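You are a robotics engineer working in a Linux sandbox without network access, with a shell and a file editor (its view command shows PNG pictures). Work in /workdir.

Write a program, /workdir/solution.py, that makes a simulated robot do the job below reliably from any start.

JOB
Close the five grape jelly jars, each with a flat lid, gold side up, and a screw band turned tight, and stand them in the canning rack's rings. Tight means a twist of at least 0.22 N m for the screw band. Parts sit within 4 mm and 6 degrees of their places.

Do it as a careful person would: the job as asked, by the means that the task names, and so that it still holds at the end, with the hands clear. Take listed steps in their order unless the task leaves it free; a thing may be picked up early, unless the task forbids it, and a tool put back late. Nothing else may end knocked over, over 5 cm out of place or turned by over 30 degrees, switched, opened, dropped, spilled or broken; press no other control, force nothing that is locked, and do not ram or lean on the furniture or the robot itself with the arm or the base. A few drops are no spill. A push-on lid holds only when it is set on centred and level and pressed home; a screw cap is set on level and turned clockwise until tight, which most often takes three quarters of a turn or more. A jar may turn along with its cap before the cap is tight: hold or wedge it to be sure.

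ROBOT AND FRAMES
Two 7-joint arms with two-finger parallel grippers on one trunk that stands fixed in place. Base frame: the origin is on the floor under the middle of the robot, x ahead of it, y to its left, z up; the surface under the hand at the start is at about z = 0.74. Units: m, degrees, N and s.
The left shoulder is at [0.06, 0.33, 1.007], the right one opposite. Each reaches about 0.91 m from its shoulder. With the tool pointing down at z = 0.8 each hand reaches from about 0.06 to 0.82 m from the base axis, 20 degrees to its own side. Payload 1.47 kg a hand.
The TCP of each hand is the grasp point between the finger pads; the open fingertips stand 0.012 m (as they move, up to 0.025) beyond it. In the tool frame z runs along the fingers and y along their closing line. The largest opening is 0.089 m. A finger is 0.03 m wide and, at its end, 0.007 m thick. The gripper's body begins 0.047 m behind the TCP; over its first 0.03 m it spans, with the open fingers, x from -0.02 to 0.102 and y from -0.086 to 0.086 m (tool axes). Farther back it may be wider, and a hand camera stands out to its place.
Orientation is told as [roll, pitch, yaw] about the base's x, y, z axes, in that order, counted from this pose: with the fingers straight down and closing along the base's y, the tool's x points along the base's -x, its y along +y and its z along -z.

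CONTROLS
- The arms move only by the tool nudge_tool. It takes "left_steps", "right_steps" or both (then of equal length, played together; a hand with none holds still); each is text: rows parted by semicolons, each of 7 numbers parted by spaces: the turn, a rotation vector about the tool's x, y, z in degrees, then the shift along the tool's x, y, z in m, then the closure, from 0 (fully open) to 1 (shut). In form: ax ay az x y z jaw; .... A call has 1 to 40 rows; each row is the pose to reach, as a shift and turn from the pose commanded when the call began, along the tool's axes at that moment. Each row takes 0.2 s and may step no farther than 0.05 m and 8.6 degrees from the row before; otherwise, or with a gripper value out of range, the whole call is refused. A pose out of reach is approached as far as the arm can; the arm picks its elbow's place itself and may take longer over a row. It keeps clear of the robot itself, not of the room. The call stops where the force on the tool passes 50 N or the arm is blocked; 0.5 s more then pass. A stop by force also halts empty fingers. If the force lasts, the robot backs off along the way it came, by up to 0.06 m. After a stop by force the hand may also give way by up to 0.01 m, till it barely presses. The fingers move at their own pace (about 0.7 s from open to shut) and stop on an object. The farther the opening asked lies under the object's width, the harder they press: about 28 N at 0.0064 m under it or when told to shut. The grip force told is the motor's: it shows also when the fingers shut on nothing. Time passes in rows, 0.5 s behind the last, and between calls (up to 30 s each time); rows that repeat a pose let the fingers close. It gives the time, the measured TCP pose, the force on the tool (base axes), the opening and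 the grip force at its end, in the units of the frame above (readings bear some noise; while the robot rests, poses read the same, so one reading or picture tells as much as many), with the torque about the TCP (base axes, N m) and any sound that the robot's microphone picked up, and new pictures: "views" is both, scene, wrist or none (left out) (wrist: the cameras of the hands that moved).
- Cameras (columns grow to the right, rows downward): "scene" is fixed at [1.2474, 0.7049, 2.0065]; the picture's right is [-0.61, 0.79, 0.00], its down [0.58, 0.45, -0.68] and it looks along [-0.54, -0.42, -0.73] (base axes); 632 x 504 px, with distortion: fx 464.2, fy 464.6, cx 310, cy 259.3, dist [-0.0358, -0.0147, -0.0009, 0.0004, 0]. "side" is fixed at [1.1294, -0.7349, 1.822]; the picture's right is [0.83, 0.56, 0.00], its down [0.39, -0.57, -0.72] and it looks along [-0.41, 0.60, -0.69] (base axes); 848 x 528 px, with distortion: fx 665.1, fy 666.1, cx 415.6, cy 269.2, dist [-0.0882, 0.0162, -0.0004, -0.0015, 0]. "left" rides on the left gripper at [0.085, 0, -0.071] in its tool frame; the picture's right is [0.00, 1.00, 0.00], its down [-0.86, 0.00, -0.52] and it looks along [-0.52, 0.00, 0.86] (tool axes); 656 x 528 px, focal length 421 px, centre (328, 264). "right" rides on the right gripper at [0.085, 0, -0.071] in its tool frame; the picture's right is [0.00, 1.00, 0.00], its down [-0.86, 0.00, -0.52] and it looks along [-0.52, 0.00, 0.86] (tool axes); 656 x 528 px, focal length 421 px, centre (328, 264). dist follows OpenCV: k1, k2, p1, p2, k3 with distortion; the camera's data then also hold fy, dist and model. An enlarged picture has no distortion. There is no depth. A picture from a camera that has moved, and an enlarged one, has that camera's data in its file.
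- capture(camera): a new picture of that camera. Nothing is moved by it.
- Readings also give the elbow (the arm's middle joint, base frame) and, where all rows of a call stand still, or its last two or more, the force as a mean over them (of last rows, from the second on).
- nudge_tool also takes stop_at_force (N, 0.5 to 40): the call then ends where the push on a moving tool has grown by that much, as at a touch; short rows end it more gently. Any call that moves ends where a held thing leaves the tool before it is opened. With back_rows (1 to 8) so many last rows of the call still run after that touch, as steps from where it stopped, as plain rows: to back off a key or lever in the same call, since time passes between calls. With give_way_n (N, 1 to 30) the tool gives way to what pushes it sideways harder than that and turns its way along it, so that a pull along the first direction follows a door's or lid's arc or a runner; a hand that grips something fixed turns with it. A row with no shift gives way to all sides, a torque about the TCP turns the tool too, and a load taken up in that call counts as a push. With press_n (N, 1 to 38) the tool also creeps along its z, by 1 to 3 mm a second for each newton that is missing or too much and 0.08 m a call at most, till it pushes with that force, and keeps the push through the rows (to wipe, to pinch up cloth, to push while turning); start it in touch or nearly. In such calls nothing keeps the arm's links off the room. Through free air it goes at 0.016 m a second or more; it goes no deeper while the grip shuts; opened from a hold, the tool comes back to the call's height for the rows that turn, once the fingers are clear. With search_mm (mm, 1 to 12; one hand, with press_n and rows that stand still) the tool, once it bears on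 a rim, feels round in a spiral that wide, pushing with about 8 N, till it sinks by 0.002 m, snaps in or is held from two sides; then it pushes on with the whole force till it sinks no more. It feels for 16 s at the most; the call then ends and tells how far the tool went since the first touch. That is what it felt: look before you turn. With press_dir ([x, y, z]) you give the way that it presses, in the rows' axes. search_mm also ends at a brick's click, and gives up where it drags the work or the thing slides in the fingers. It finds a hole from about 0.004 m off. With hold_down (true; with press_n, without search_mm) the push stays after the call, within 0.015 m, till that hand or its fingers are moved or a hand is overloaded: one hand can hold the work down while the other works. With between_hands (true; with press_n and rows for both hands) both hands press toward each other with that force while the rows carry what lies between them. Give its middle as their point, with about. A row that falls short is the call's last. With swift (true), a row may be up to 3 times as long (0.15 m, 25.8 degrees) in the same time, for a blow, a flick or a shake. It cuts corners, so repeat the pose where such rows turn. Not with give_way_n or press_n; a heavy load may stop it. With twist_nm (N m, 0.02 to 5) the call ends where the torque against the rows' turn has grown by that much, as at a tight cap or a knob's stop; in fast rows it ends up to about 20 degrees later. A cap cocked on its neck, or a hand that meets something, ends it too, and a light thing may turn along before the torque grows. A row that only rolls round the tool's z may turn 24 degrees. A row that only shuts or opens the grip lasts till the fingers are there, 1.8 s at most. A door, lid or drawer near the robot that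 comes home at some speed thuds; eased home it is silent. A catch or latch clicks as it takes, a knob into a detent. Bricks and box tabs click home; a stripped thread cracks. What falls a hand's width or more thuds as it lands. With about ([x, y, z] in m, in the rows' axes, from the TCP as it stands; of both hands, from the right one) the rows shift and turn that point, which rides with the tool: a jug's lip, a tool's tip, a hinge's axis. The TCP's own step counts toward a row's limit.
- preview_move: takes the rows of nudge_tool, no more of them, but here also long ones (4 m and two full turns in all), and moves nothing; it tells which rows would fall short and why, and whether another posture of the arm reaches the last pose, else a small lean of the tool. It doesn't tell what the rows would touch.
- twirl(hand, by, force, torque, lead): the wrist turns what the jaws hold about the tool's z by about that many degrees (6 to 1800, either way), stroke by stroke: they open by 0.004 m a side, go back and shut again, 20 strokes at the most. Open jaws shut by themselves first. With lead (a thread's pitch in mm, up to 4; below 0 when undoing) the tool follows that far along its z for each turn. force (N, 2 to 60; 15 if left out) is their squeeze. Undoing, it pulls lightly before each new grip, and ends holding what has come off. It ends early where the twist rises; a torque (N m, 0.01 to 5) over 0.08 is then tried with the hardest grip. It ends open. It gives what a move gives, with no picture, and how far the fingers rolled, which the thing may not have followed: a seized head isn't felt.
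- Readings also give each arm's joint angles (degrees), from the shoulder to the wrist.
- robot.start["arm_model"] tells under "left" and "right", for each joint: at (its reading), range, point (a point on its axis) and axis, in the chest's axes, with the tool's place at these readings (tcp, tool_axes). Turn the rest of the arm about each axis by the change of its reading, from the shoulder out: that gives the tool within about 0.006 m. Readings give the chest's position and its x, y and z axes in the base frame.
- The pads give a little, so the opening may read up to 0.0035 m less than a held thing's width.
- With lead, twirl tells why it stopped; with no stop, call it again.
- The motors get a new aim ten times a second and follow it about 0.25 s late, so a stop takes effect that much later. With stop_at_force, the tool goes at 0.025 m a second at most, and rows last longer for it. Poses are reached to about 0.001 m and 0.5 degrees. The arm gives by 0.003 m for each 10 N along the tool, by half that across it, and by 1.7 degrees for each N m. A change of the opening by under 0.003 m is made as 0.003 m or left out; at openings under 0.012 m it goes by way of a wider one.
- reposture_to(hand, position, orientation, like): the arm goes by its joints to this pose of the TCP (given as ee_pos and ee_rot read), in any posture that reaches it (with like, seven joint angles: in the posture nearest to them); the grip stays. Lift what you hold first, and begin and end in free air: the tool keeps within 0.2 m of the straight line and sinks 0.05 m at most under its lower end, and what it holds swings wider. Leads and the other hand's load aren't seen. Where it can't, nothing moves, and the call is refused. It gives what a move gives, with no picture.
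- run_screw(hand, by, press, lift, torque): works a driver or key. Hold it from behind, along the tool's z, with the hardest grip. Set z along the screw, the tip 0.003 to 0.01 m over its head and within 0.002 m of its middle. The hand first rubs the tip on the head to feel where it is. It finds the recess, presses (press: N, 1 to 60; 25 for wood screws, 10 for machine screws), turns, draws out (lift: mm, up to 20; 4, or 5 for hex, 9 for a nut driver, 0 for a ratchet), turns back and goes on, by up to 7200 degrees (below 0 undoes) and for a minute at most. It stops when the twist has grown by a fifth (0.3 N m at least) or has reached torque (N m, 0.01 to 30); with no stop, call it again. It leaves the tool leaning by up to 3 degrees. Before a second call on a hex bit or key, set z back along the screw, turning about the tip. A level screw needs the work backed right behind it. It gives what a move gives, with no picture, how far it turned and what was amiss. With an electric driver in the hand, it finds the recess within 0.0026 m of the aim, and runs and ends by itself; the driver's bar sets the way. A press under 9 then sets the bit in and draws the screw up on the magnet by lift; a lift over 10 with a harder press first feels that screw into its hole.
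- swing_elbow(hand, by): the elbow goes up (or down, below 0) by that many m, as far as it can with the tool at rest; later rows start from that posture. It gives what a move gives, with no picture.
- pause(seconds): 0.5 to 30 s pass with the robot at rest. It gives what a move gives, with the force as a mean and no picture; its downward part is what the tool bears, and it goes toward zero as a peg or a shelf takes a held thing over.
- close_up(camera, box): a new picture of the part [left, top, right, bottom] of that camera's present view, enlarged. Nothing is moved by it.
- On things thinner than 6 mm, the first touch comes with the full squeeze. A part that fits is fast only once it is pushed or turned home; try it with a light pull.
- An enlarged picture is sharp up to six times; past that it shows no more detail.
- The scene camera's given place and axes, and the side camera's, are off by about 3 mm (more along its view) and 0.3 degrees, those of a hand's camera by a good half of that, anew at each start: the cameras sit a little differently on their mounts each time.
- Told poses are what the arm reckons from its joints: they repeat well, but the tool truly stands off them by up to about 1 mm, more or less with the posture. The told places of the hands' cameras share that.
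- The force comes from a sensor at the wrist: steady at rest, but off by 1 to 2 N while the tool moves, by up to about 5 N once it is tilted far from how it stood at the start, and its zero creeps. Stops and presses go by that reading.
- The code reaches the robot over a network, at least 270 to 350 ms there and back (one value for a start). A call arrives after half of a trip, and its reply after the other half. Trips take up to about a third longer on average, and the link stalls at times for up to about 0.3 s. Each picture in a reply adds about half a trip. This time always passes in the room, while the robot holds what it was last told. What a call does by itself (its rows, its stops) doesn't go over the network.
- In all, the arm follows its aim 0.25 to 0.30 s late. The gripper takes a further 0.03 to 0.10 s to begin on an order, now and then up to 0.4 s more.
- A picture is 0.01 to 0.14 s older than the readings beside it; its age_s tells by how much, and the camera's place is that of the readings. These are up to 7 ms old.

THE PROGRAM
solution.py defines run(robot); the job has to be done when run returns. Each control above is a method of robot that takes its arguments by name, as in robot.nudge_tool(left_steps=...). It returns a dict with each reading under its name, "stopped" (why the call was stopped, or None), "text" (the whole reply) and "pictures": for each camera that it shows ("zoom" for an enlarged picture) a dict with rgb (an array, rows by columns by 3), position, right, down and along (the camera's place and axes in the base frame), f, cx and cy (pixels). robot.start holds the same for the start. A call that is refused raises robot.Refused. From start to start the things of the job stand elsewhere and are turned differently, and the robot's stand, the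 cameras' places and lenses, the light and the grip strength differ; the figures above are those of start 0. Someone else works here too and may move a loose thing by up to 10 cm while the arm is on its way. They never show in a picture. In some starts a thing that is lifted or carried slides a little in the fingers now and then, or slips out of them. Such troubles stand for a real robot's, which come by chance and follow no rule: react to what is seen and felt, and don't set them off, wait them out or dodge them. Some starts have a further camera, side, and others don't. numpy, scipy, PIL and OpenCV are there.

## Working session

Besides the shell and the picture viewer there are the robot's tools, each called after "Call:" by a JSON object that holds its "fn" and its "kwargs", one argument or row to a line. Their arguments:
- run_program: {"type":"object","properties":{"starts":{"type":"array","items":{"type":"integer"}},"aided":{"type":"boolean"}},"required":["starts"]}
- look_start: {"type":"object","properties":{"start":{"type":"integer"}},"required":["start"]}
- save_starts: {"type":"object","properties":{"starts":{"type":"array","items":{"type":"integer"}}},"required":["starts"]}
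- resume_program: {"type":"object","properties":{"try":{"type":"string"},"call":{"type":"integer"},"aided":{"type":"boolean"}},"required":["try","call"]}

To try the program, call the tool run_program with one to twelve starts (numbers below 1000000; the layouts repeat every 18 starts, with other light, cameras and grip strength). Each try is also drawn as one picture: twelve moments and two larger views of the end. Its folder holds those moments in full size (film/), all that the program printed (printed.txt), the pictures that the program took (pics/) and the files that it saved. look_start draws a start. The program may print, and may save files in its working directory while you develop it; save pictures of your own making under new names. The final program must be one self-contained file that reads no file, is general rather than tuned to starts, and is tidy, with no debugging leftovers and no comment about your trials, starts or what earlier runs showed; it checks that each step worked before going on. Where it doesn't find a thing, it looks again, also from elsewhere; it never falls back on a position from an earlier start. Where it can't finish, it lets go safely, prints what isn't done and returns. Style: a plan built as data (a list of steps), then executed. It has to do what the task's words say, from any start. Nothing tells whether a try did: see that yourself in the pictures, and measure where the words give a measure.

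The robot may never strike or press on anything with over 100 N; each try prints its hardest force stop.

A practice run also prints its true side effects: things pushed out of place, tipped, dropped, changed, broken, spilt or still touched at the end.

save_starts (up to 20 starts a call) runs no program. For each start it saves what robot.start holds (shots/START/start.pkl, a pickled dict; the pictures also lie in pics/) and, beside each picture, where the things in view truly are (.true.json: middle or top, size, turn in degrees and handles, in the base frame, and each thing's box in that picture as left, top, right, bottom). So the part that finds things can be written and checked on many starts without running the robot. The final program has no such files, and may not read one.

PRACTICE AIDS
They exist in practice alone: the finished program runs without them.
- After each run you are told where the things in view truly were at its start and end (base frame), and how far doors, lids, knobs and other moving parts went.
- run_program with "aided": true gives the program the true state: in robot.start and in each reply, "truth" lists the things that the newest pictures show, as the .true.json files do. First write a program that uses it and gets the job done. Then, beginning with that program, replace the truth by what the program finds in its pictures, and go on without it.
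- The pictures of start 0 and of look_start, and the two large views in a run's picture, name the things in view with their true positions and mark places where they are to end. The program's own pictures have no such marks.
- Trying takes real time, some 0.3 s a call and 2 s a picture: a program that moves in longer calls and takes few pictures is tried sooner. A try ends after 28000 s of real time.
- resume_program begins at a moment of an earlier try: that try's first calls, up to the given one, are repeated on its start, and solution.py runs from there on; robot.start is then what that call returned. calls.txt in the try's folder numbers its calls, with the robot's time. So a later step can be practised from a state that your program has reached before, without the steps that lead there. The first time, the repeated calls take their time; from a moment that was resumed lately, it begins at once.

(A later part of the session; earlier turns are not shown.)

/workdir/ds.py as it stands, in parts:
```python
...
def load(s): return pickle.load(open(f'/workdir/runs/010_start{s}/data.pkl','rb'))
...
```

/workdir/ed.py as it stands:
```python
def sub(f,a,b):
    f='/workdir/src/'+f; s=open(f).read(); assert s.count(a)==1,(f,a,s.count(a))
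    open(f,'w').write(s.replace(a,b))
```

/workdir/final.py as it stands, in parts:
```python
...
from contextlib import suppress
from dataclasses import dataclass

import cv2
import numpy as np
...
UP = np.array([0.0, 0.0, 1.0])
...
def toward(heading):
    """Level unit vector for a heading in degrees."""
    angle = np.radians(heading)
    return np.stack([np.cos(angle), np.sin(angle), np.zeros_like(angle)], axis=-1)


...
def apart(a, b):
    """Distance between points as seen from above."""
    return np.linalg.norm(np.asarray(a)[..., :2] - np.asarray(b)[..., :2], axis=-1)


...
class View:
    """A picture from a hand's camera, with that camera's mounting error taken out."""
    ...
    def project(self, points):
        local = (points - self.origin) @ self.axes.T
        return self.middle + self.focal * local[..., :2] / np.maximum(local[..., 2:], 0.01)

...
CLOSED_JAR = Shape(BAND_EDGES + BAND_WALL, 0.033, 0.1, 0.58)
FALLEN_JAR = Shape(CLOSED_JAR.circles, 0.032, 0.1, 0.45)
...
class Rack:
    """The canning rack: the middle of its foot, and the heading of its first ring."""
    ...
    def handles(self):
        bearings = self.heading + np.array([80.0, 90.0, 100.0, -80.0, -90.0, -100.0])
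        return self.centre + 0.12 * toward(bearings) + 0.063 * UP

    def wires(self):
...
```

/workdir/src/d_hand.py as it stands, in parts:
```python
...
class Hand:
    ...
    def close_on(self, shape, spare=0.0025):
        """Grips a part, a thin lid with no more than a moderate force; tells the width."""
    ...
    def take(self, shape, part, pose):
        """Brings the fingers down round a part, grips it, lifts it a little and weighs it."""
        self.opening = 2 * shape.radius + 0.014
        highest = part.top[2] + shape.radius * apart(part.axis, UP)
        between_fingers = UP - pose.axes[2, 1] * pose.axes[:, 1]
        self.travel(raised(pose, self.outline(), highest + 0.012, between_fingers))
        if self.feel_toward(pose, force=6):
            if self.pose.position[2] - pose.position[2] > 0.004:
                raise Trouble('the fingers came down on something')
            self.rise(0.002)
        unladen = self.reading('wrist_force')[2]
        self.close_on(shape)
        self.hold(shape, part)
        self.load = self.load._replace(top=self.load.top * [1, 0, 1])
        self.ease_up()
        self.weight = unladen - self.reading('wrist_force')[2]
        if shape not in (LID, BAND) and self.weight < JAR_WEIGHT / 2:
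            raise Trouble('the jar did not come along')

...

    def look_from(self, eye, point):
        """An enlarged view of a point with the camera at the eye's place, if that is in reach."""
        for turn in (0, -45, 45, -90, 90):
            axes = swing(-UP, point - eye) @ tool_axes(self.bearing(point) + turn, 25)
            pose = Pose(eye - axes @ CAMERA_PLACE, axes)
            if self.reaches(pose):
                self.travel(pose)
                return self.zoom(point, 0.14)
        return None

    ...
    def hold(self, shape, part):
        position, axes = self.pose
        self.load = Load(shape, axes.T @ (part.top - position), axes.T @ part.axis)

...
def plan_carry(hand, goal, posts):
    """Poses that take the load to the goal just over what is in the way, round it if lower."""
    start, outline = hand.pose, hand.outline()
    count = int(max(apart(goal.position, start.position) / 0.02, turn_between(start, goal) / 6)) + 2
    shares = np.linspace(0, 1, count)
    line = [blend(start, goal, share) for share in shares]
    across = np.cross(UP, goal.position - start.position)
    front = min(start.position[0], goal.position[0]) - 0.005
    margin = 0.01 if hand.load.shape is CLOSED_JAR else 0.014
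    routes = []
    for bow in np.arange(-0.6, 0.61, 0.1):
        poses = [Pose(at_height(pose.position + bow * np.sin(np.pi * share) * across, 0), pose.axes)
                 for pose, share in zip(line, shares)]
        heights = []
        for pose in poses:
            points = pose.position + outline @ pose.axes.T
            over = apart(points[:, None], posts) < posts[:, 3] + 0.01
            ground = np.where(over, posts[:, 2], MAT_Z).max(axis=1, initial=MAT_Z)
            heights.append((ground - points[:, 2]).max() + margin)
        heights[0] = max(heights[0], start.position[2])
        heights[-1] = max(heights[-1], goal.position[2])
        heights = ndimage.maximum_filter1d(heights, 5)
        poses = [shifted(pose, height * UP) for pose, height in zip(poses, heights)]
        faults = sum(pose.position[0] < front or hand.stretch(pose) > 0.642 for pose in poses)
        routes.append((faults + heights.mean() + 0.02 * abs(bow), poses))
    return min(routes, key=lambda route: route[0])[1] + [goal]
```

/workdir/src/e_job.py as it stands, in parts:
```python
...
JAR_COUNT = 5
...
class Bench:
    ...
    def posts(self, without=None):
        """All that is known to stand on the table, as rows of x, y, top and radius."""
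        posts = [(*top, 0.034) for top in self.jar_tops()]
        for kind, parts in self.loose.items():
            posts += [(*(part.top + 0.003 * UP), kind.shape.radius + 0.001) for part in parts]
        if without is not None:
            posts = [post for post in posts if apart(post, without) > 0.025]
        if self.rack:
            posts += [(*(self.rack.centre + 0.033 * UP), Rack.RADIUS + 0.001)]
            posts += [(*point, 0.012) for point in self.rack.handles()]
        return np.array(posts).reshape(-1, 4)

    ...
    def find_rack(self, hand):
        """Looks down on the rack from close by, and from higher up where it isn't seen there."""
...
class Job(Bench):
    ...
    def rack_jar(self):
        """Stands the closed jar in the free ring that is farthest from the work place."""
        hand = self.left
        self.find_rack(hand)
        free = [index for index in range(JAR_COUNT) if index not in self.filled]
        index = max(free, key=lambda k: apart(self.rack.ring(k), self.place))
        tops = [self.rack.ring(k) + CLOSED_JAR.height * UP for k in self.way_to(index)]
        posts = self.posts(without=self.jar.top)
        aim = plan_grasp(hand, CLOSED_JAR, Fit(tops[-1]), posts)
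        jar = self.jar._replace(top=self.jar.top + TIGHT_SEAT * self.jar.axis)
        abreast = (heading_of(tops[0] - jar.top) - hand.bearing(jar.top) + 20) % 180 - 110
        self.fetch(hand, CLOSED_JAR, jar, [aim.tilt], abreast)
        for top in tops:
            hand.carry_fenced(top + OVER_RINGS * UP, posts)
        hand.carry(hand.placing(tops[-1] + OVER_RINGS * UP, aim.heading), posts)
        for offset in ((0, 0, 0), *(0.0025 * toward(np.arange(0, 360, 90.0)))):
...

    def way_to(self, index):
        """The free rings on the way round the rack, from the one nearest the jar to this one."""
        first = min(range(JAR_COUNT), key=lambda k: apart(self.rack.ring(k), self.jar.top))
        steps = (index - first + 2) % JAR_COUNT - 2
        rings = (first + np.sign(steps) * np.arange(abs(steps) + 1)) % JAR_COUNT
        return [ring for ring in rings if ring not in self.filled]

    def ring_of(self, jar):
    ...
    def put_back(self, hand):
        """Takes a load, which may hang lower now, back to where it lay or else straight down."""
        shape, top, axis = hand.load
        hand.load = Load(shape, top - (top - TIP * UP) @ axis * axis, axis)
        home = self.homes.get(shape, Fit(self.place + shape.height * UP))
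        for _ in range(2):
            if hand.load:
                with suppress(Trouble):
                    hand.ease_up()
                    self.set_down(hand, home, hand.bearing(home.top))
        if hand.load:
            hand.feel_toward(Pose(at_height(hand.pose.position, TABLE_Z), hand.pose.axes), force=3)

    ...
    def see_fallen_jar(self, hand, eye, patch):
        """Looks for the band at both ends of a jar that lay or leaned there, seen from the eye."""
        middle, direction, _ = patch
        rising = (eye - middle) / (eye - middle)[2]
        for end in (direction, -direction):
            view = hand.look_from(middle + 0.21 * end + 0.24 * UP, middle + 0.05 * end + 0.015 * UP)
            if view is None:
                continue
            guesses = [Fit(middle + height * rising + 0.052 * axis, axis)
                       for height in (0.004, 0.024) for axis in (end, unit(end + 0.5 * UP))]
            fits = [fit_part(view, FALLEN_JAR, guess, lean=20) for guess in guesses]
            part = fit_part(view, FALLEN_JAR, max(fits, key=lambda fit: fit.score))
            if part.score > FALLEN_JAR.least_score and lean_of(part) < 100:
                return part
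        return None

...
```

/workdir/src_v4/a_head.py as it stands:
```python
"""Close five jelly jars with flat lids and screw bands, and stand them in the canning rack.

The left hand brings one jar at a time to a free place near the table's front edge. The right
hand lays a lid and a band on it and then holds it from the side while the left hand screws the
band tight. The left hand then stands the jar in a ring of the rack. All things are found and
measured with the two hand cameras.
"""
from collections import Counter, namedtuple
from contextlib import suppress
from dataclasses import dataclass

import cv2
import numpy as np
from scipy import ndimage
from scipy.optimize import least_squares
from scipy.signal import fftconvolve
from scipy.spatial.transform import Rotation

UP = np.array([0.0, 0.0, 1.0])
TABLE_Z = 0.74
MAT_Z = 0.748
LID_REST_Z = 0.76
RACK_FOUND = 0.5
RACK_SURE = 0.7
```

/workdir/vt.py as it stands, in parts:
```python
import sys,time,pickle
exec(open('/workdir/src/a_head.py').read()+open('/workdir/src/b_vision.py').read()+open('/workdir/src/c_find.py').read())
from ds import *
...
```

```bash
cd /workdir && cat > /tmp/e4.py <<'E'
from ed import sub
sub('c_find.py', '''        bearings = self.heading + np.array([80.0, 90.0, 100.0, -80.0, -90.0, -100.0])
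        return self.centre + 0.12 * toward(bearings) + 0.063 * UP
''', '''        bearings = self.heading + np.array([79.0, 90.0, 101.0, -79.0, -90.0, -101.0])
        return self.centre + 0.124 * toward(bearings) + 0.063 * UP
''')
sub('e_job.py', '''[(*point, 0.012) for point''', '''[(*point, 0.009) for point''')
sub('d_hand.py', '''    margin = 0.01 if hand.load.shape is CLOSED_JAR else 0.014
''', '''    snug = hand.load.shape is CLOSED_JAR
    berth, margin = (0.003, 0.01) if snug else (0.01, 0.014)
''')
sub('d_hand.py', '''< posts[:, 3] + 0.01
''', '''< posts[:, 3] + berth
''')
sub('d_hand.py', '''        routes.append((faults + heights.mean() + 0.02 * abs(bow), poses))
''', '''        risk = heights.max() + 0.09 * abs(bow) if snug else heights.mean() + 0.02 * abs(bow)
        routes.append((faults + risk, poses))
''')
sub('e_job.py', '''        """Stands the closed jar in the free ring that is farthest from the work place."""
        hand = self.left
        self.find_rack(hand)
        free = [index for index in range(JAR_COUNT) if index not in self.filled]
        index = max(free, key=lambda k: apart(self.rack.ring(k), self.place))
        tops = [self.rack.ring(k) + CLOSED_JAR.height * UP for k in self.way_to(index)]
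''', '''        """Carries the closed jar low from ring to ring, and stands it in the farthest free one."""
        hand = self.left
        self.find_rack(hand)
        way = self.way_round_rack()
        index, tops = way[-1], [self.rack.ring(k) + CLOSED_JAR.height * UP for k in way]
''')
sub('e_job.py', '''    def way_to(self, index):
        """The free rings on the way round the rack, from the one nearest the jar to this one."""
        first = min(range(JAR_COUNT), key=lambda k: apart(self.rack.ring(k), self.jar.top))
        steps = (index - first + 2) % JAR_COUNT - 2
        rings = (first + np.sign(steps) * np.arange(abs(steps) + 1)) % JAR_COUNT
        return [ring for ring in rings if ring not in self.filled]
''', '''    def way_round_rack(self):
        """A row of free rings, from the one that is easiest to get at to the farthest."""
        def effort(index):
            ring = self.rack.ring(index)
            return apart(ring, self.place) + 0.03 * (apart(ring, self.rack.handles()).min() < 0.06)

        free = {index for index in range(JAR_COUNT) if index not in self.filled}
        first = min(free, key=effort)
        ways = [[(first + sense * step) % JAR_COUNT for step in range(count)]
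                for count in (1, 2, 3) for sense in (1, -1)]
        return max(filter(free.issuperset, ways), key=lambda way: (len(way), effort(way[-1])))
''')
sub('e_job.py', '''            view = hand.look_from(middle + 0.21 * end + 0.24 * UP, middle + 0.05 * end + 0.015 * UP)
''', '''            eyes = [middle + reach * end + 0.24 * UP for reach in (0.21, 0.15, 0.09)]
            view = hand.look_from(eyes, middle + 0.05 * end + 0.015 * UP)
''')
sub('d_hand.py', '''    def look_from(self, eye, point):
        """An enlarged view of a point with the camera at the eye's place, if that is in reach."""
        for turn in (0, -45, 45, -90, 90):
''', '''    def look_from(self, eyes, point):
        """An enlarged view of a point from the first of these places that the camera can reach."""
        for eye, turn in product(eyes, (0, -45, 45, -90, 90)):
''')
sub('a_head.py', '''from dataclasses import dataclass
''', '''from dataclasses import dataclass
from itertools import product
''')
sub('d_hand.py', '''        self.close_on(shape)
        self.hold(shape, part)
''', '''        self.close_on(shape, spare=0.005 if shape is FALLEN_JAR else 0.0025)
        self.hold(shape, part)
''')
sub('e_job.py', '''        for _ in range(2):
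            if hand.load:
                with suppress''', '''        for _ in range(2):
            if hand.load and shape is not FALLEN_JAR:
                with suppress''')
E
PYTHONPATH=/workdir python3 /tmp/e4.py && ./build.sh && awk 'length>100' final.py; cat > geo4.py <<'E'
import json,cv2,glob,numpy as np,re,pickle
import final as F
ims=[]
for s in (13,14):
    d='runs/030_start%d/'%s; L=open(d+'log.txt').read()
    m=re.findall(r'rack (\d+) \[([^\]]*)\] (\S+)',L)[1]
    R=F.Rack(np.array(m[1].split(),float),float(m[2]))
    best=None
    for f in sorted(glob.glob(d+'pics/*left.json'))[:12]:
        j=json.load(open(f))
        e=F.apart(j['position'],R.centre)+abs(j['position'][2]-1.09)
        if best is None or e<best[0]: best=(e,f,j)
    _,f,j=best; im=cv2.imread(f[:-5]+'.png'); j['rgb']=im
    V=F.View(j,np.zeros(6)); im=cv2.resize(im,None,fx=1.5,fy=1.5)
    for p in V.project(R.handles()): cv2.circle(im,tuple(int(v) for v in (p+.5)*1.5),3,(0,0,255),-1)
    ims.append(im[:620,150:850])
cv2.imwrite('v/m.png',np.hstack(ims))
E
python3 geo4.py
```

```text
1625 final.py
```

View /workdir/v/m.png

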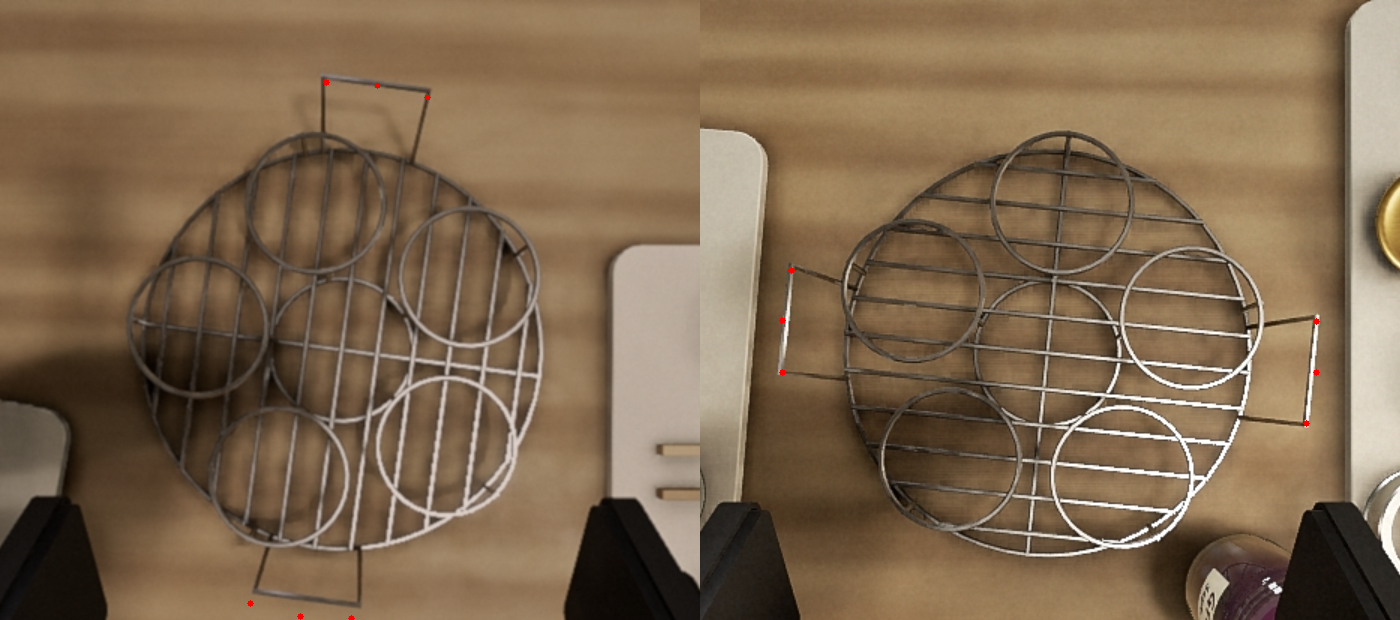

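```bash
cd /workdir && ls && wc -l src/*.py && cat f4.py
```

```text
__pycache__
build.sh
c.sh
dev.py
ds.py
e1.py
e2.py
e3.py
e4.py
e5.py
e6.py
ed.py
exp_head.py
f1.py
f2.py
f3.py
f4.py
faults.py
final.py
geo.py
geo2.py
geo3.py
geo4.py
jl.py
keep_v1.py
keep_v2.py
keep_v3.py
lg.sh
mont.py
mounts.pkl
pc.py
pics
places.pkl
rp.py
runs
seat.py
shots
side.py
solution.py
src
src_v2
src_v3
src_v4
src_v4pre
st.py
start0
summ.py
t1.py
t10.py
t11.py
t2.py
t20.py
t21.py
t3.py
t30.py
t4.py
t40.py
t41.py
t5.py
t50.py
t6.py
t7.py
t8.py
t9.py
tk.py
tr.sh
v
vt.py
x1.py
x2.py
x3.py
x4.py
x5.py
   25 src/a_head.py
  244 src/b_vision.py
  211 src/c_find.py
  473 src/d_hand.py
  672 src/e_job.py
 1625 total


# ======== development: slack-grip slips at given distances along the carry to the rack ========
_KEYS = [0.4866, 0.4639, 0.4433, 0.3935, 0.4794, 0.4288, 0.4596, 0.4352, 0.4233, 0.4927, 0.4144, 0.4381, 0.5192, 0.3736, 0.4674, 0.4415, 0.3678, 0.4445]
_F = {'left': None, 'n': 0}
TRIES = 14
def _truth(job, tag):
    job.left.robot.capture(camera='scene')
    T = [t for t in _S['last'] if 'jar' in t['name'] and all(apart(t['centre'], j.top) > 0.03 for j in job.loose[JARS]) and all(apart(t['centre'], job.rack.ring(k)) > 0.01 for k in job.filled)]
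    p = _F['at']; d = sorted(apart(p, job.rack.ring(k)) for k in range(5))
    _log('   TRUTH', tag, 'at', p[:2].round(3), 'rings %.0f %.0f' % (d[0] * 1e3, d[1] * 1e3), 'skew', _F['skew'], 'tilt', _F['tilt'], 'held' if job.left.load else 'lost', [(t['centre'], t['tilt']) for t in T])
_play = Hand.play
def _pl(h, rows, **options):
    if _F['left'] is None or options.get('stop_at_force') != 3.2 or not h.load or h.load.shape is not CLOSED_JAR: return _play(h, rows, **options)
    pos, axes = h.pose
    tops = [h.held().top] + [pos + axes @ (s + Rotation.from_rotvec(t, degrees=True).apply(h.load.top)) for t, s in rows]
    gone = np.cumsum([apart(a, b) for a, b in zip(tops, tops[1:])])
    if gone[-1] < _F['left'] + 0.002:
        _F['left'] -= gone[-1] if gone[-1] > 0.02 else 0
        return _play(h, rows, **options)
    k = int(np.argmax(gone > _F['left'])); share = 1 - (gone[k] - _F['left']) / apart(tops[k], tops[k + 1]); _F['left'] = None
    prev = rows[k - 1] if k else (np.zeros(3), np.zeros(3))
    rows = rows[:k] + [tuple(a + share * (b - a) for a, b in zip(prev, rows[k]))] + rows[k:]; rows = rows[:40]
    _F['at'] = tops[k] + share * (tops[k + 1] - tops[k]); _F['hit'] = True
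    _F['skew'] = round(float(np.degrees(np.arcsin(min(1, abs(toward(facing(h.pose)) @ toward(heading_of(tops[-1] - tops[0]))))))))
    _F['tilt'] = round(float(angle_between(axes[:, 2], -UP)))
    jaw = np.clip(1 - h.opening / OPEN, 0, 1); loose = 1 - (float(h.reading('width')) + 0.0006) / OPEN
    _log('   FAULT slack in row', k + 2, 'of', len(rows))
    text = ';'.join(' '.join(f'{v:.5f}' for v in (*t, *s, loose if i > k else jaw)) for i, (t, s) in enumerate(rows))
    h.reply = h.robot.nudge_tool(**{f'{h.name}_steps': text}, **options)
    return h.reply['stopped']
Hand.play = _pl
def _make_plan2(job, inner=make_plan):
    start = int(np.argmin(np.abs(np.array(_KEYS) - job.left.reading('ee_pos')[0])))
    rng = np.random.default_rng(start + SEED); todo = {j: [rng.uniform(*r) for r in RANGES] for j in range(1, LAST + 1)}
    def wrap(st):
        def act():
            if st.title.startswith('stand') and todo[st.jar]:
                first = min(apart(job.rack.ring(k), job.jar.top) for k in range(5))
                _F['left'] = max(first + todo[st.jar].pop(0), 0.003)
            try: return st.action()
            finally:
                _F['left'] = None
                if _F.pop('hit', None): _truth(job, 'after slack')
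        return st._replace(action=act)
    return [wrap(s) for s in inner(job) if (s.jar or 0) <= LAST and (s.title != 'check the rack' or LAST == 5)]
make_plan = _make_plan2
```

```bash
cd /workdir && cat src/a_head.py src/d_hand.py
```

```text
"""Close five jelly jars with flat lids and screw bands, and stand them in the canning rack.

The left hand brings one jar at a time to a free place near the table's front edge. The right
hand lays a lid and a band on it and then holds it from the side while the left hand screws the
band tight. The left hand then stands the jar in a ring of the rack. All things are found and
measured with the two hand cameras.
"""
from collections import Counter, namedtuple
from contextlib import suppress
from dataclasses import dataclass
from itertools import product

import cv2
import numpy as np
from scipy import ndimage
from scipy.optimize import least_squares
from scipy.signal import fftconvolve
from scipy.spatial.transform import Rotation

UP = np.array([0.0, 0.0, 1.0])
TABLE_Z = 0.74
MAT_Z = 0.748
LID_REST_Z = 0.76
RACK_FOUND = 0.5
RACK_SURE = 0.7


# ------------------------------------------------------------------------------------- hands

OPEN = 0.089
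TIP = 0.02
PAD_HALF_WIDTH = 0.016
TOOL_AT_ZERO = np.diag([-1.0, 1.0, -1.0])
CAMERA_PLACE = np.array([0.085, 0.0, -0.071])
CAMERA_AXES = np.array([[0.0, 1.0, 0.0], [-0.856, 0.0, -0.517], [-0.517, 0.0, 0.856]])
PAST_THE_LOAD = np.array([0.048, 0.0, 0.075])
TRAVEL_Z = 0.885
JAR_WEIGHT = 4.2
TOP_POSTURE = (0, -16, 0, 128, 0, 68, 0)
SIDE_POSTURE = (26, 40, 35, 135, -150, 80, 150)

Pose = namedtuple('Pose', 'position axes')
Load = namedtuple('Load', 'shape top axis')


class Trouble(Exception):
    """A step did not work out."""


def shifted(pose, offset):
    return Pose(pose.position + offset, pose.axes)


def facing(pose):
    """The heading of the tool's camera side."""
    return heading_of(np.cross(UP, pose.axes[:, 1]))


def spin_and_lean(start, end):
    """The turn between poses: a spin about the upright that never faces the robot, and a lean."""
    spin = np.radians(facing(end) - facing(start)) * UP
    unspun = Rotation.from_rotvec(-spin).as_matrix() @ end.axes
    return spin, Rotation.from_matrix(start.axes.T @ unspun).as_rotvec()


def blend(start, end, share):
    spin, lean = Rotation.from_rotvec(share * np.array(spin_and_lean(start, end))).as_matrix()
    return Pose(start.position + share * (end.position - start.position), spin @ start.axes @ lean)


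def turn_between(start, end):
    return np.degrees(np.linalg.norm(spin_and_lean(start, end), axis=1).sum())


def gripper_points(opening):
    """Points on the outside of the gripper, in the tool's frame."""
    half = opening / 2
    finger = [(x, half + thickness, z) for x in (-PAD_HALF_WIDTH, 0, PAD_HALF_WIDTH)
              for thickness, z in ((0, TIP), (0.0075, TIP), (0.014, TIP - 0.008), (0.014, -0.02))]
    knuckle = [(0, half + 0.013, -0.028), (0, half + 0.03, -0.045), (0, 0.086, -0.06)]
    body = [(0.02, 0.05, -0.047), (-0.02, 0.05, -0.047), (0.073, 0.013, -0.066),
            (0.106, 0.013, -0.066), (-0.056, 0.03, -0.082), (-0.056, 0.03, -0.12),
            (-0.05, 0.05, -0.16), (-0.09, 0.03, -0.2), (-0.12, 0.03, -0.25)]
    one_side = np.array(finger + knuckle + body)
    return np.r_[one_side, one_side * [1, -1, 1]]


class Hand:
    """One arm with its gripper, its camera and what it holds."""

    def __init__(self, robot, name):
        self.robot = robot
        self.name = name
        self.side = 1 if name == 'left' else -1
        self.shoulder = np.array(robot.start['chest position']) + [0.06, 0.33 * self.side, 0]
        self.lens = {key: robot.start['pictures'][name][key] for key in ('f', 'cx', 'cy')}
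        self.picture_size = np.array(robot.start['pictures'][name]['rgb'].shape[1::-1])
        self.reply = robot.start
        self.opening = OPEN
        self.mount = np.zeros(6)
        self.load = None
        self.clamped = 0.0
        self.weight = 0.0
        self.sideways = False

    def reading(self, key):
        return np.array(self.reply[f'{self.name}_{key}'])

    @property
    def pose(self):
        turn = Rotation.from_euler('xyz', self.reading('ee_rot'), degrees=True)
        return Pose(self.reading('ee_pos'), turn.as_matrix() @ TOOL_AT_ZERO)

    def bearing(self, point):
        return heading_of(point - self.shoulder)

    def stretch(self, pose):
        """How far the wrist is from the shoulder with the tool at this pose."""
        flange = pose.position - 0.247 * pose.axes[:, 2] - self.shoulder
        along = flange @ pose.axes[:, 2]
        return np.hypot(along, np.linalg.norm(flange - along * pose.axes[:, 2]) - 0.076)

    def reaches(self, pose):
        return 0.26 < self.stretch(pose) < 0.635

    def outline(self, opening=None):
        """Points on the gripper and on what it holds, in the tool's frame."""
        if self.load is None:
            return gripper_points(opening or self.opening)
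        shape, top, axis = self.load
        rim = top + shape.radius * toward(np.arange(0, 360, 30.0)) @ swing(UP, axis).T
        return np.r_[gripper_points(2 * shape.radius), rim, rim - shape.height * axis]

    def balls(self):
        """Balls that cover the fingers and what they hold, in the base frame."""
        half = float(self.reading('width')) / 2 + 0.008
        balls = [(0, side * half, z, 0.019) for side in (-1, 1) for z in (0.01, -0.005, -0.02)]
        if self.load:
            shape, top, axis = self.load
            balls += [(*(top - depth * axis), shape.radius + 0.003)
                      for depth in np.arange(0, shape.height, 0.016)]
        balls = np.array(balls)
        return np.c_[self.pose.position + balls[:, :3] @ self.pose.axes.T, balls[:, 3]]

    def play(self, rows, **options):
        """Plays rows of (turn, shift) along the tool's axes; tells why they stopped, if so."""
        jaw = np.clip(1 - self.opening / OPEN, 0, 1)
        text = ';'.join(' '.join(f'{value:.5f}' for value in (*turn, *shift, jaw))
                        for turn, shift in rows)
        self.reply = self.robot.nudge_tool(**{f'{self.name}_steps': text}, **options)
        return self.reply['stopped']

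    def follow(self, poses, step, **options):
        """Goes through the poses by steps of at most this length; tells why it stopped, if so."""
        track = [self.pose]
        for pose in poses:
            start = track[-1]
            count = int(max(np.linalg.norm(pose.position - start.position) / step,
                            turn_between(start, pose) / 7.5)) + 1
            track += [blend(start, pose, (k + 1) / count) for k in range(count)]
        track = track[1:-1] + [blend(track[-2], track[-1], 0.7), track[-1]]
        for first in range(0, len(track), 40):
            position, axes = self.pose
            rows = [(Rotation.from_matrix(axes.T @ pose.axes).as_rotvec(degrees=True),
                     axes.T @ (pose.position - position)) for pose in track[first:first + 40]]
            stopped = self.play(rows, **options)
            if stopped:
                return stopped
        return None

    def move(self, *poses, step=0.04, **options):
        """A move through free air, which has to arrive."""
        stopped = self.follow(poses, step, **options)
        self.check_load()
        if stopped:
            raise Trouble(f'the {self.name} hand was stopped: {stopped}')
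        if np.linalg.norm(self.pose.position - poses[-1].position) > 0.008:
            raise Trouble(f'the {self.name} hand did not reach its aim')

    def settle(self, pose):
        """A short, slow move that ends over the pose as exactly as the arm can."""
        for _ in range(4):
            self.move(pose, step=0.008)
            if apart(self.pose.position, pose.position) < 0.0004:
                break

    def feel_toward(self, pose, force, step=0.005):
        """A slow move that ends at a touch; tells whether there was one."""
        stopped = self.follow([pose], step, stop_at_force=force)
        self.check_load()
        return bool(stopped)

    def lower(self, pose, past, force=3.0):
        """Lowers the load to a little past a pose; how far over it it came to rest, if it did."""
        if not self.feel_toward(shifted(pose, -past * UP), force, step=0.0015):
            return None
        return self.pose.position[2] - pose.position[2]

    def travel(self, goal):
        """Goes to a pose over the tops of the jars."""
        start, outline = self.pose, self.outline()
        if apart(start.position, goal.position) < 0.015 and turn_between(start, goal) < 12:
            self.move(goal, step=0.02)
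            return
        shares = np.linspace(0, 1, int(turn_between(start, goal) / 25) + 2)
        self.move(*(raised(blend(start, goal, share), outline, TRAVEL_Z) for share in shares), goal)

    def carry(self, goal, posts):
        """Carries the load low; a jar stops at a touch, or where its weight leaves the hand."""
        guard = {} if self.load.shape in (LID, BAND) else {'stop_at_force': 3.2}
        self.move(*plan_carry(self, goal, posts), step=0.025, **guard)

    def carry_fenced(self, top, posts):
        """Carries a jar with a finger ahead and one behind, which keep it from tipping over."""
        here = self.held().top
        way = toward(heading_of(top - here))
        headings = [heading for heading in self.bearing(top) + np.arange(-110, 101, 10.0)
                    if all(self.reaches(self.placing(point, heading)) for point in (here, top))]
        heading = min(headings, default=self.bearing(top), key=lambda heading: (
            abs(toward(heading) @ way) + 0.002 * abs(heading - facing(self.pose))))
        for point in (here, top):
            self.carry(self.placing(point, heading), posts)

    def fly(self, goal):
        """Takes the empty hand up and on to a high pose, with the arm in its usual posture."""
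        if self.pose.position[2] < 0.96:
            self.come_up()
        self.reposture(goal, TOP_POSTURE)

    def come_up(self):
        """Takes the hand up over all things, bit by bit where a joint is at its end."""
        high = nearer = Pose(at_height(self.pose.position, 0.97), self.pose.axes)
        while self.stretch(nearer) > 0.64 and apart(nearer.position, high.position) < 0.15:
            nearer = shifted(nearer, -0.01 * toward(self.bearing(high.position)))
        for _ in range(12):
            stopped = self.follow([high, nearer], step=0.02)
            if self.pose.position[2] > 0.93:
                return
            if stopped:
                break
        raise Trouble(f'the {self.name} hand does not come up')

    def park(self):
        self.fly(Pose(np.array([0.42, 0.43 * self.side, 1.02]), tool_axes(0.0, 10)))

    def rise(self, height):
        self.move(shifted(self.pose, height * UP), step=0.02)

    def grip(self, opening):
        """Sets the fingers and gives the opening that they reached."""
        self.opening = opening
        self.play([(np.zeros(3), np.zeros(3))])
        return float(self.reading('width'))

    def clamps(self, least, most):
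        """Whether the fingers press on something with a width between these."""
        return least < self.reading('width') < most and self.reading('grip_force') > 2.5

    def close_on(self, shape, spare=0.0025):
        """Grips a part, a thin lid with no more than a moderate force; tells the width."""
        for opening in (0.056, 0.0525, 0.049) if shape is LID else (0.0,):
            self.clamped = self.grip(opening)
            if self.reading('grip_force') > 10:
                break
        if not self.clamps(2 * shape.radius - 0.0045, 2 * shape.radius + spare):
            raise Trouble(f'the {self.name} fingers did not close on their part')
        return self.clamped

    def check_load(self):
        """Notices a grip that has given way, and keeps hold of a load that is still there."""
        if self.load and not self.clamps(self.clamped - 0.002, self.clamped + 0.002):
            self.clamped = self.grip(self.opening)
            if not self.clamps(0.054, 0.07):
                self.load = None
            raise Trouble(f'something slipped in the {self.name} hand')

    def take(self, shape, part, pose):
        """Brings the fingers down round a part, grips it, lifts it a little and weighs it."""
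        self.opening = 2 * shape.radius + 0.014
        highest = part.top[2] + shape.radius * apart(part.axis, UP)
        between_fingers = UP - pose.axes[2, 1] * pose.axes[:, 1]
        self.travel(raised(pose, self.outline(), highest + 0.012, between_fingers))
        if self.feel_toward(pose, force=6):
            if self.pose.position[2] - pose.position[2] > 0.004:
                raise Trouble('the fingers came down on something')
            self.rise(0.002)
        unladen = self.reading('wrist_force')[2]
        self.close_on(shape, spare=0.005 if shape is FALLEN_JAR else 0.0025)
        self.hold(shape, part)
        self.load = self.load._replace(top=self.load.top * [1, 0, 1])
        self.ease_up()
        self.weight = unladen - self.reading('wrist_force')[2]
        if shape not in (LID, BAND) and self.weight < JAR_WEIGHT / 2:
            raise Trouble('the jar did not come along')

    def ease_up(self):
        """Lifts the load a little, so slowly that it comes free without a jerk."""
        self.move(shifted(self.pose, 0.015 * UP), step=0.0015)

    def deposit(self, pose, posts):
        """Carries the load to a pose, lowers it until it rests, and leaves it there."""
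        self.carry(shifted(pose, 0.03 * UP), posts)
        if self.feel_toward(shifted(pose, 0.012 * UP), force=5):
            raise Trouble('something is in the way of setting a part down')
        if self.lower(pose, past=0.06) is None:
            raise Trouble('a part did not come to rest')
        self.let_go()
        self.rise(0.08)

    def let_go(self):
        width = float(self.reading('width'))
        self.load = None
        self.grip(min(width + 0.014, OPEN))

    def roll(self, angle, row, lead, **options):
        """Turns clockwise about the tool's axis, following a thread of this lead."""
        angles = np.linspace(0, angle, int(abs(angle) / row) + 2)[1:]
        return self.play([(a * UP, a / 360 * lead * UP) for a in angles], **options)

    def reposture(self, pose, posture):
        """Goes by the joints to a pose in free air, or to one near it, in about this posture."""
        turn = Rotation.from_matrix(pose.axes @ TOOL_AT_ZERO).as_euler('xyz', degrees=True)
        for offset in ([0, 0, 0], [0.01, 0, 0.01], [0, 0.02 * self.side, 0.02], [0.03, 0, 0.03]):
            position = pose.position + offset
            try:
                self.reply = self.robot.reposture_to(hand=self.name, position=position.tolist(),
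                                                     orientation=turn.tolist(), like=list(posture))
            except self.robot.Refused:
                continue
            self.sideways = posture is SIDE_POSTURE
            if np.linalg.norm(self.pose.position - position) < 0.01:
                return
            break
        raise Trouble(f'the {self.name} arm did not reach its posture')

    def look(self):
        return View(self.robot.capture(camera=self.name)['pictures'][self.name], self.mount)

    def look_down(self, x, y, z):
        """A view straight down, from the hand at this place."""
        if self.opening < OPEN:
            self.grip(OPEN)
        self.fly(Pose(np.array([x, y, z]), tool_axes(0.0, 31)))
        return self.look()

    def look_from(self, eyes, point):
        """An enlarged view of a point from the first of these places that the camera can reach."""
        for eye, turn in product(eyes, (0, -45, 45, -90, 90)):
            axes = swing(-UP, point - eye) @ tool_axes(self.bearing(point) + turn, 25)
            pose = Pose(eye - axes @ CAMERA_PLACE, axes)
            if self.reaches(pose):
                self.travel(pose)
                return self.zoom(point, 0.14)
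        return None

    def zoom(self, point, size):
        """An enlarged view of a field of this size round a point."""
        position, axes = self.pose
        local = CAMERA_AXES @ (axes.T @ (point - position) - CAMERA_PLACE)
        scale = self.lens['f'] / max(local[2], 0.03)
        half = np.minimum(scale * size / 2 * self.picture_size / self.picture_size[1],
                          self.picture_size / 2)
        middle = np.array([self.lens['cx'], self.lens['cy']]) + scale * local[:2]
        middle = np.clip(middle, half, self.picture_size - half)
        box = [int(value) for value in (*(middle - half), *(middle + half))]
        return View(self.robot.close_up(camera=self.name, box=box)['pictures']['zoom'], self.mount)

    def measure(self, shape, guess, lean=17.0):
        """The exact place of a part from a close look, or None where it isn't near the guess."""
        fit = fit_part(self.zoom(guess.top, 0.1), shape, guess, lean)
        return fit if fit.score >= shape.least_score else None

    def measure_load(self):
        """Sees how the held part lies in the fingers now."""
        before = self.held()
        fit = self.measure(self.load.shape, before)
        if fit is not None:
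            turned = angle_between(fit.axis, before.axis) > 1.0
            self.hold(self.load.shape, fit if turned else fit._replace(axis=before.axis))

    def held(self):
        """Where the top of the held part is, and its axis, in the base frame."""
        position, axes = self.pose
        return Fit(position + axes @ self.load.top, axes @ self.load.axis)

    def hold(self, shape, part):
        position, axes = self.pose
        self.load = Load(shape, axes.T @ (part.top - position), axes.T @ part.axis)

    def placing(self, top, heading, axis=UP):
        """The pose with this heading that has the held part's top there, and its axis so."""
        axes = tool_axes(heading)
        axes = swing(axes @ self.load.axis, axis) @ axes
        return Pose(top - axes @ self.load.top, axes)


def solve_mount(sightings):
    """A camera's mounting error from (view, fit) pairs of one part, and the misfit left."""
    def misfits(unknown):
        turn = Rotation.from_rotvec(unknown[3:6]).as_matrix()
        rows = [unknown[:3] + view.told_axes @ (fit.top - view.origin) @ turn
                - view.told_axes @ (unknown[6:] - view.origin) for view, fit in sightings]
        return np.array(rows)

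    def weighted(unknown):
        return np.r_[(misfits(unknown) / [3e-4, 3e-4, 6e-4]).ravel(), unknown[:6] / 0.003]

    start = np.r_[np.zeros(6), sightings[0][1].top]
    unknown = least_squares(weighted, start, x_scale=1e-3).x
    return unknown[:6], np.abs(misfits(unknown)).max()


# ---------------------------------------------------------------------------------- planning

GRASP_TILTS = (0, 10, 20, 30, 40, 50)

Grasp = namedtuple('Grasp', 'pose heading tilt')


def clearance(points, posts):
    """The least gap between points and upright posts, given as rows of x, y, top and radius."""
    sideways = apart(points[:, None], posts) - posts[:, 3]
    return np.maximum(sideways, points[:, None, 2] - posts[:, 2]).min(initial=1.0)


def raised(pose, outline, z, along=UP):
    """The pose, lifted if need be so that no point of the outline is lower than z."""
    lowest = pose.position[2] + (outline @ pose.axes[2]).min()
    return shifted(pose, max(z - lowest, 0) * along / along[2])


def grip_offset(shape, tilt):
    """Where the middle of a part's top lies in the tool's frame when it is gripped at a tilt."""
    sin, cos = np.sin(np.radians(tilt)), np.cos(np.radians(tilt))
    axis = np.array([sin, 0, -cos])
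    if shape in (JAR, LIDDED_JAR):
        return min(0.03, (0.038 - 0.03 * sin) / cos) * axis
    if shape is FALLEN_JAR:
        return 0.041 * axis + [0, 0, 0.012]
    if shape is CLOSED_JAR:
        return min(0.012 + 0.01 * sin, (0.038 - 0.033 * sin) / cos) * axis
    across = -0.009 * min(tilt / 30, 1)
    tips_below_middle = (0.0048 + 0.003 * sin) if shape is LID else 0.004
    along = TIP - (tips_below_middle - (across + PAD_HALF_WIDTH) * sin) / cos
    return np.array([across, 0, along]) + shape.height / 2 * axis


def plan_grasp(hand, shape, part, posts, tilts=GRASP_TILTS, spurned=(), best_turn=0.0):
    """The way to have the fingers round a part that is in reach and best clears the posts."""
    outline = gripper_points(2 * shape.radius + 0.014)
    upright = swing(UP, part.axis)
    options = []
    for tilt in tilts:
        for turn in range(-90, 91, 10):
            heading = hand.bearing(part.top) + turn
            axes = upright @ tool_axes(heading, tilt)
            pose = Pose(part.top - axes @ grip_offset(shape, tilt), axes)
            above = raised(shifted(pose, 0.06 * UP), outline, TRAVEL_Z)
            if axes[2, 2] < -0.5 and hand.reaches(pose) and hand.reaches(above):
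                gap = clearance(pose.position + outline @ axes.T, posts)
                again = sum(abs(heading - other) < 25 for other in spurned)
                uneven = abs(axes[2, 1]) * (5 if shape is LID else 1)
                awkward = 0.02 * abs(tilt) + 0.004 * abs(turn - best_turn)
                cost = awkward + uneven + again - 100 * min(gap, 0.016)
                options.append((cost, Grasp(pose, heading, tilt)))
    if not options:
        raise Trouble(f'a part is out of the {hand.name} hand\'s reach')
    return min(options, key=lambda option: option[0])[1]


def plan_carry(hand, goal, posts):
    """Poses that take the load to the goal just over what is in the way, round it if lower."""
    start, outline = hand.pose, hand.outline()
    count = int(max(apart(goal.position, start.position) / 0.02, turn_between(start, goal) / 6)) + 2
    shares = np.linspace(0, 1, count)
    line = [blend(start, goal, share) for share in shares]
    across = np.cross(UP, goal.position - start.position)
    front = min(start.position[0], goal.position[0]) - 0.005
    snug = hand.load.shape is CLOSED_JAR
    berth, margin = (0.003, 0.01) if snug else (0.01, 0.014)
    routes = []
    for bow in np.arange(-0.6, 0.61, 0.1):
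        poses = [Pose(at_height(pose.position + bow * np.sin(np.pi * share) * across, 0), pose.axes)
                 for pose, share in zip(line, shares)]
        heights = []
        for pose in poses:
            points = pose.position + outline @ pose.axes.T
            over = apart(points[:, None], posts) < posts[:, 3] + berth
            ground = np.where(over, posts[:, 2], MAT_Z).max(axis=1, initial=MAT_Z)
            heights.append((ground - points[:, 2]).max() + margin)
        heights[0] = max(heights[0], start.position[2])
        heights[-1] = max(heights[-1], goal.position[2])
        heights = ndimage.maximum_filter1d(heights, 5)
        poses = [shifted(pose, height * UP) for pose, height in zip(poses, heights)]
        faults = sum(pose.position[0] < front or hand.stretch(pose) > 0.642 for pose in poses)
        risk = heights.max() + 0.09 * abs(bow) if snug else heights.mean() + 0.02 * abs(bow)
        routes.append((faults + risk, poses))
    return min(routes, key=lambda route: route[0])[1] + [goal]
```

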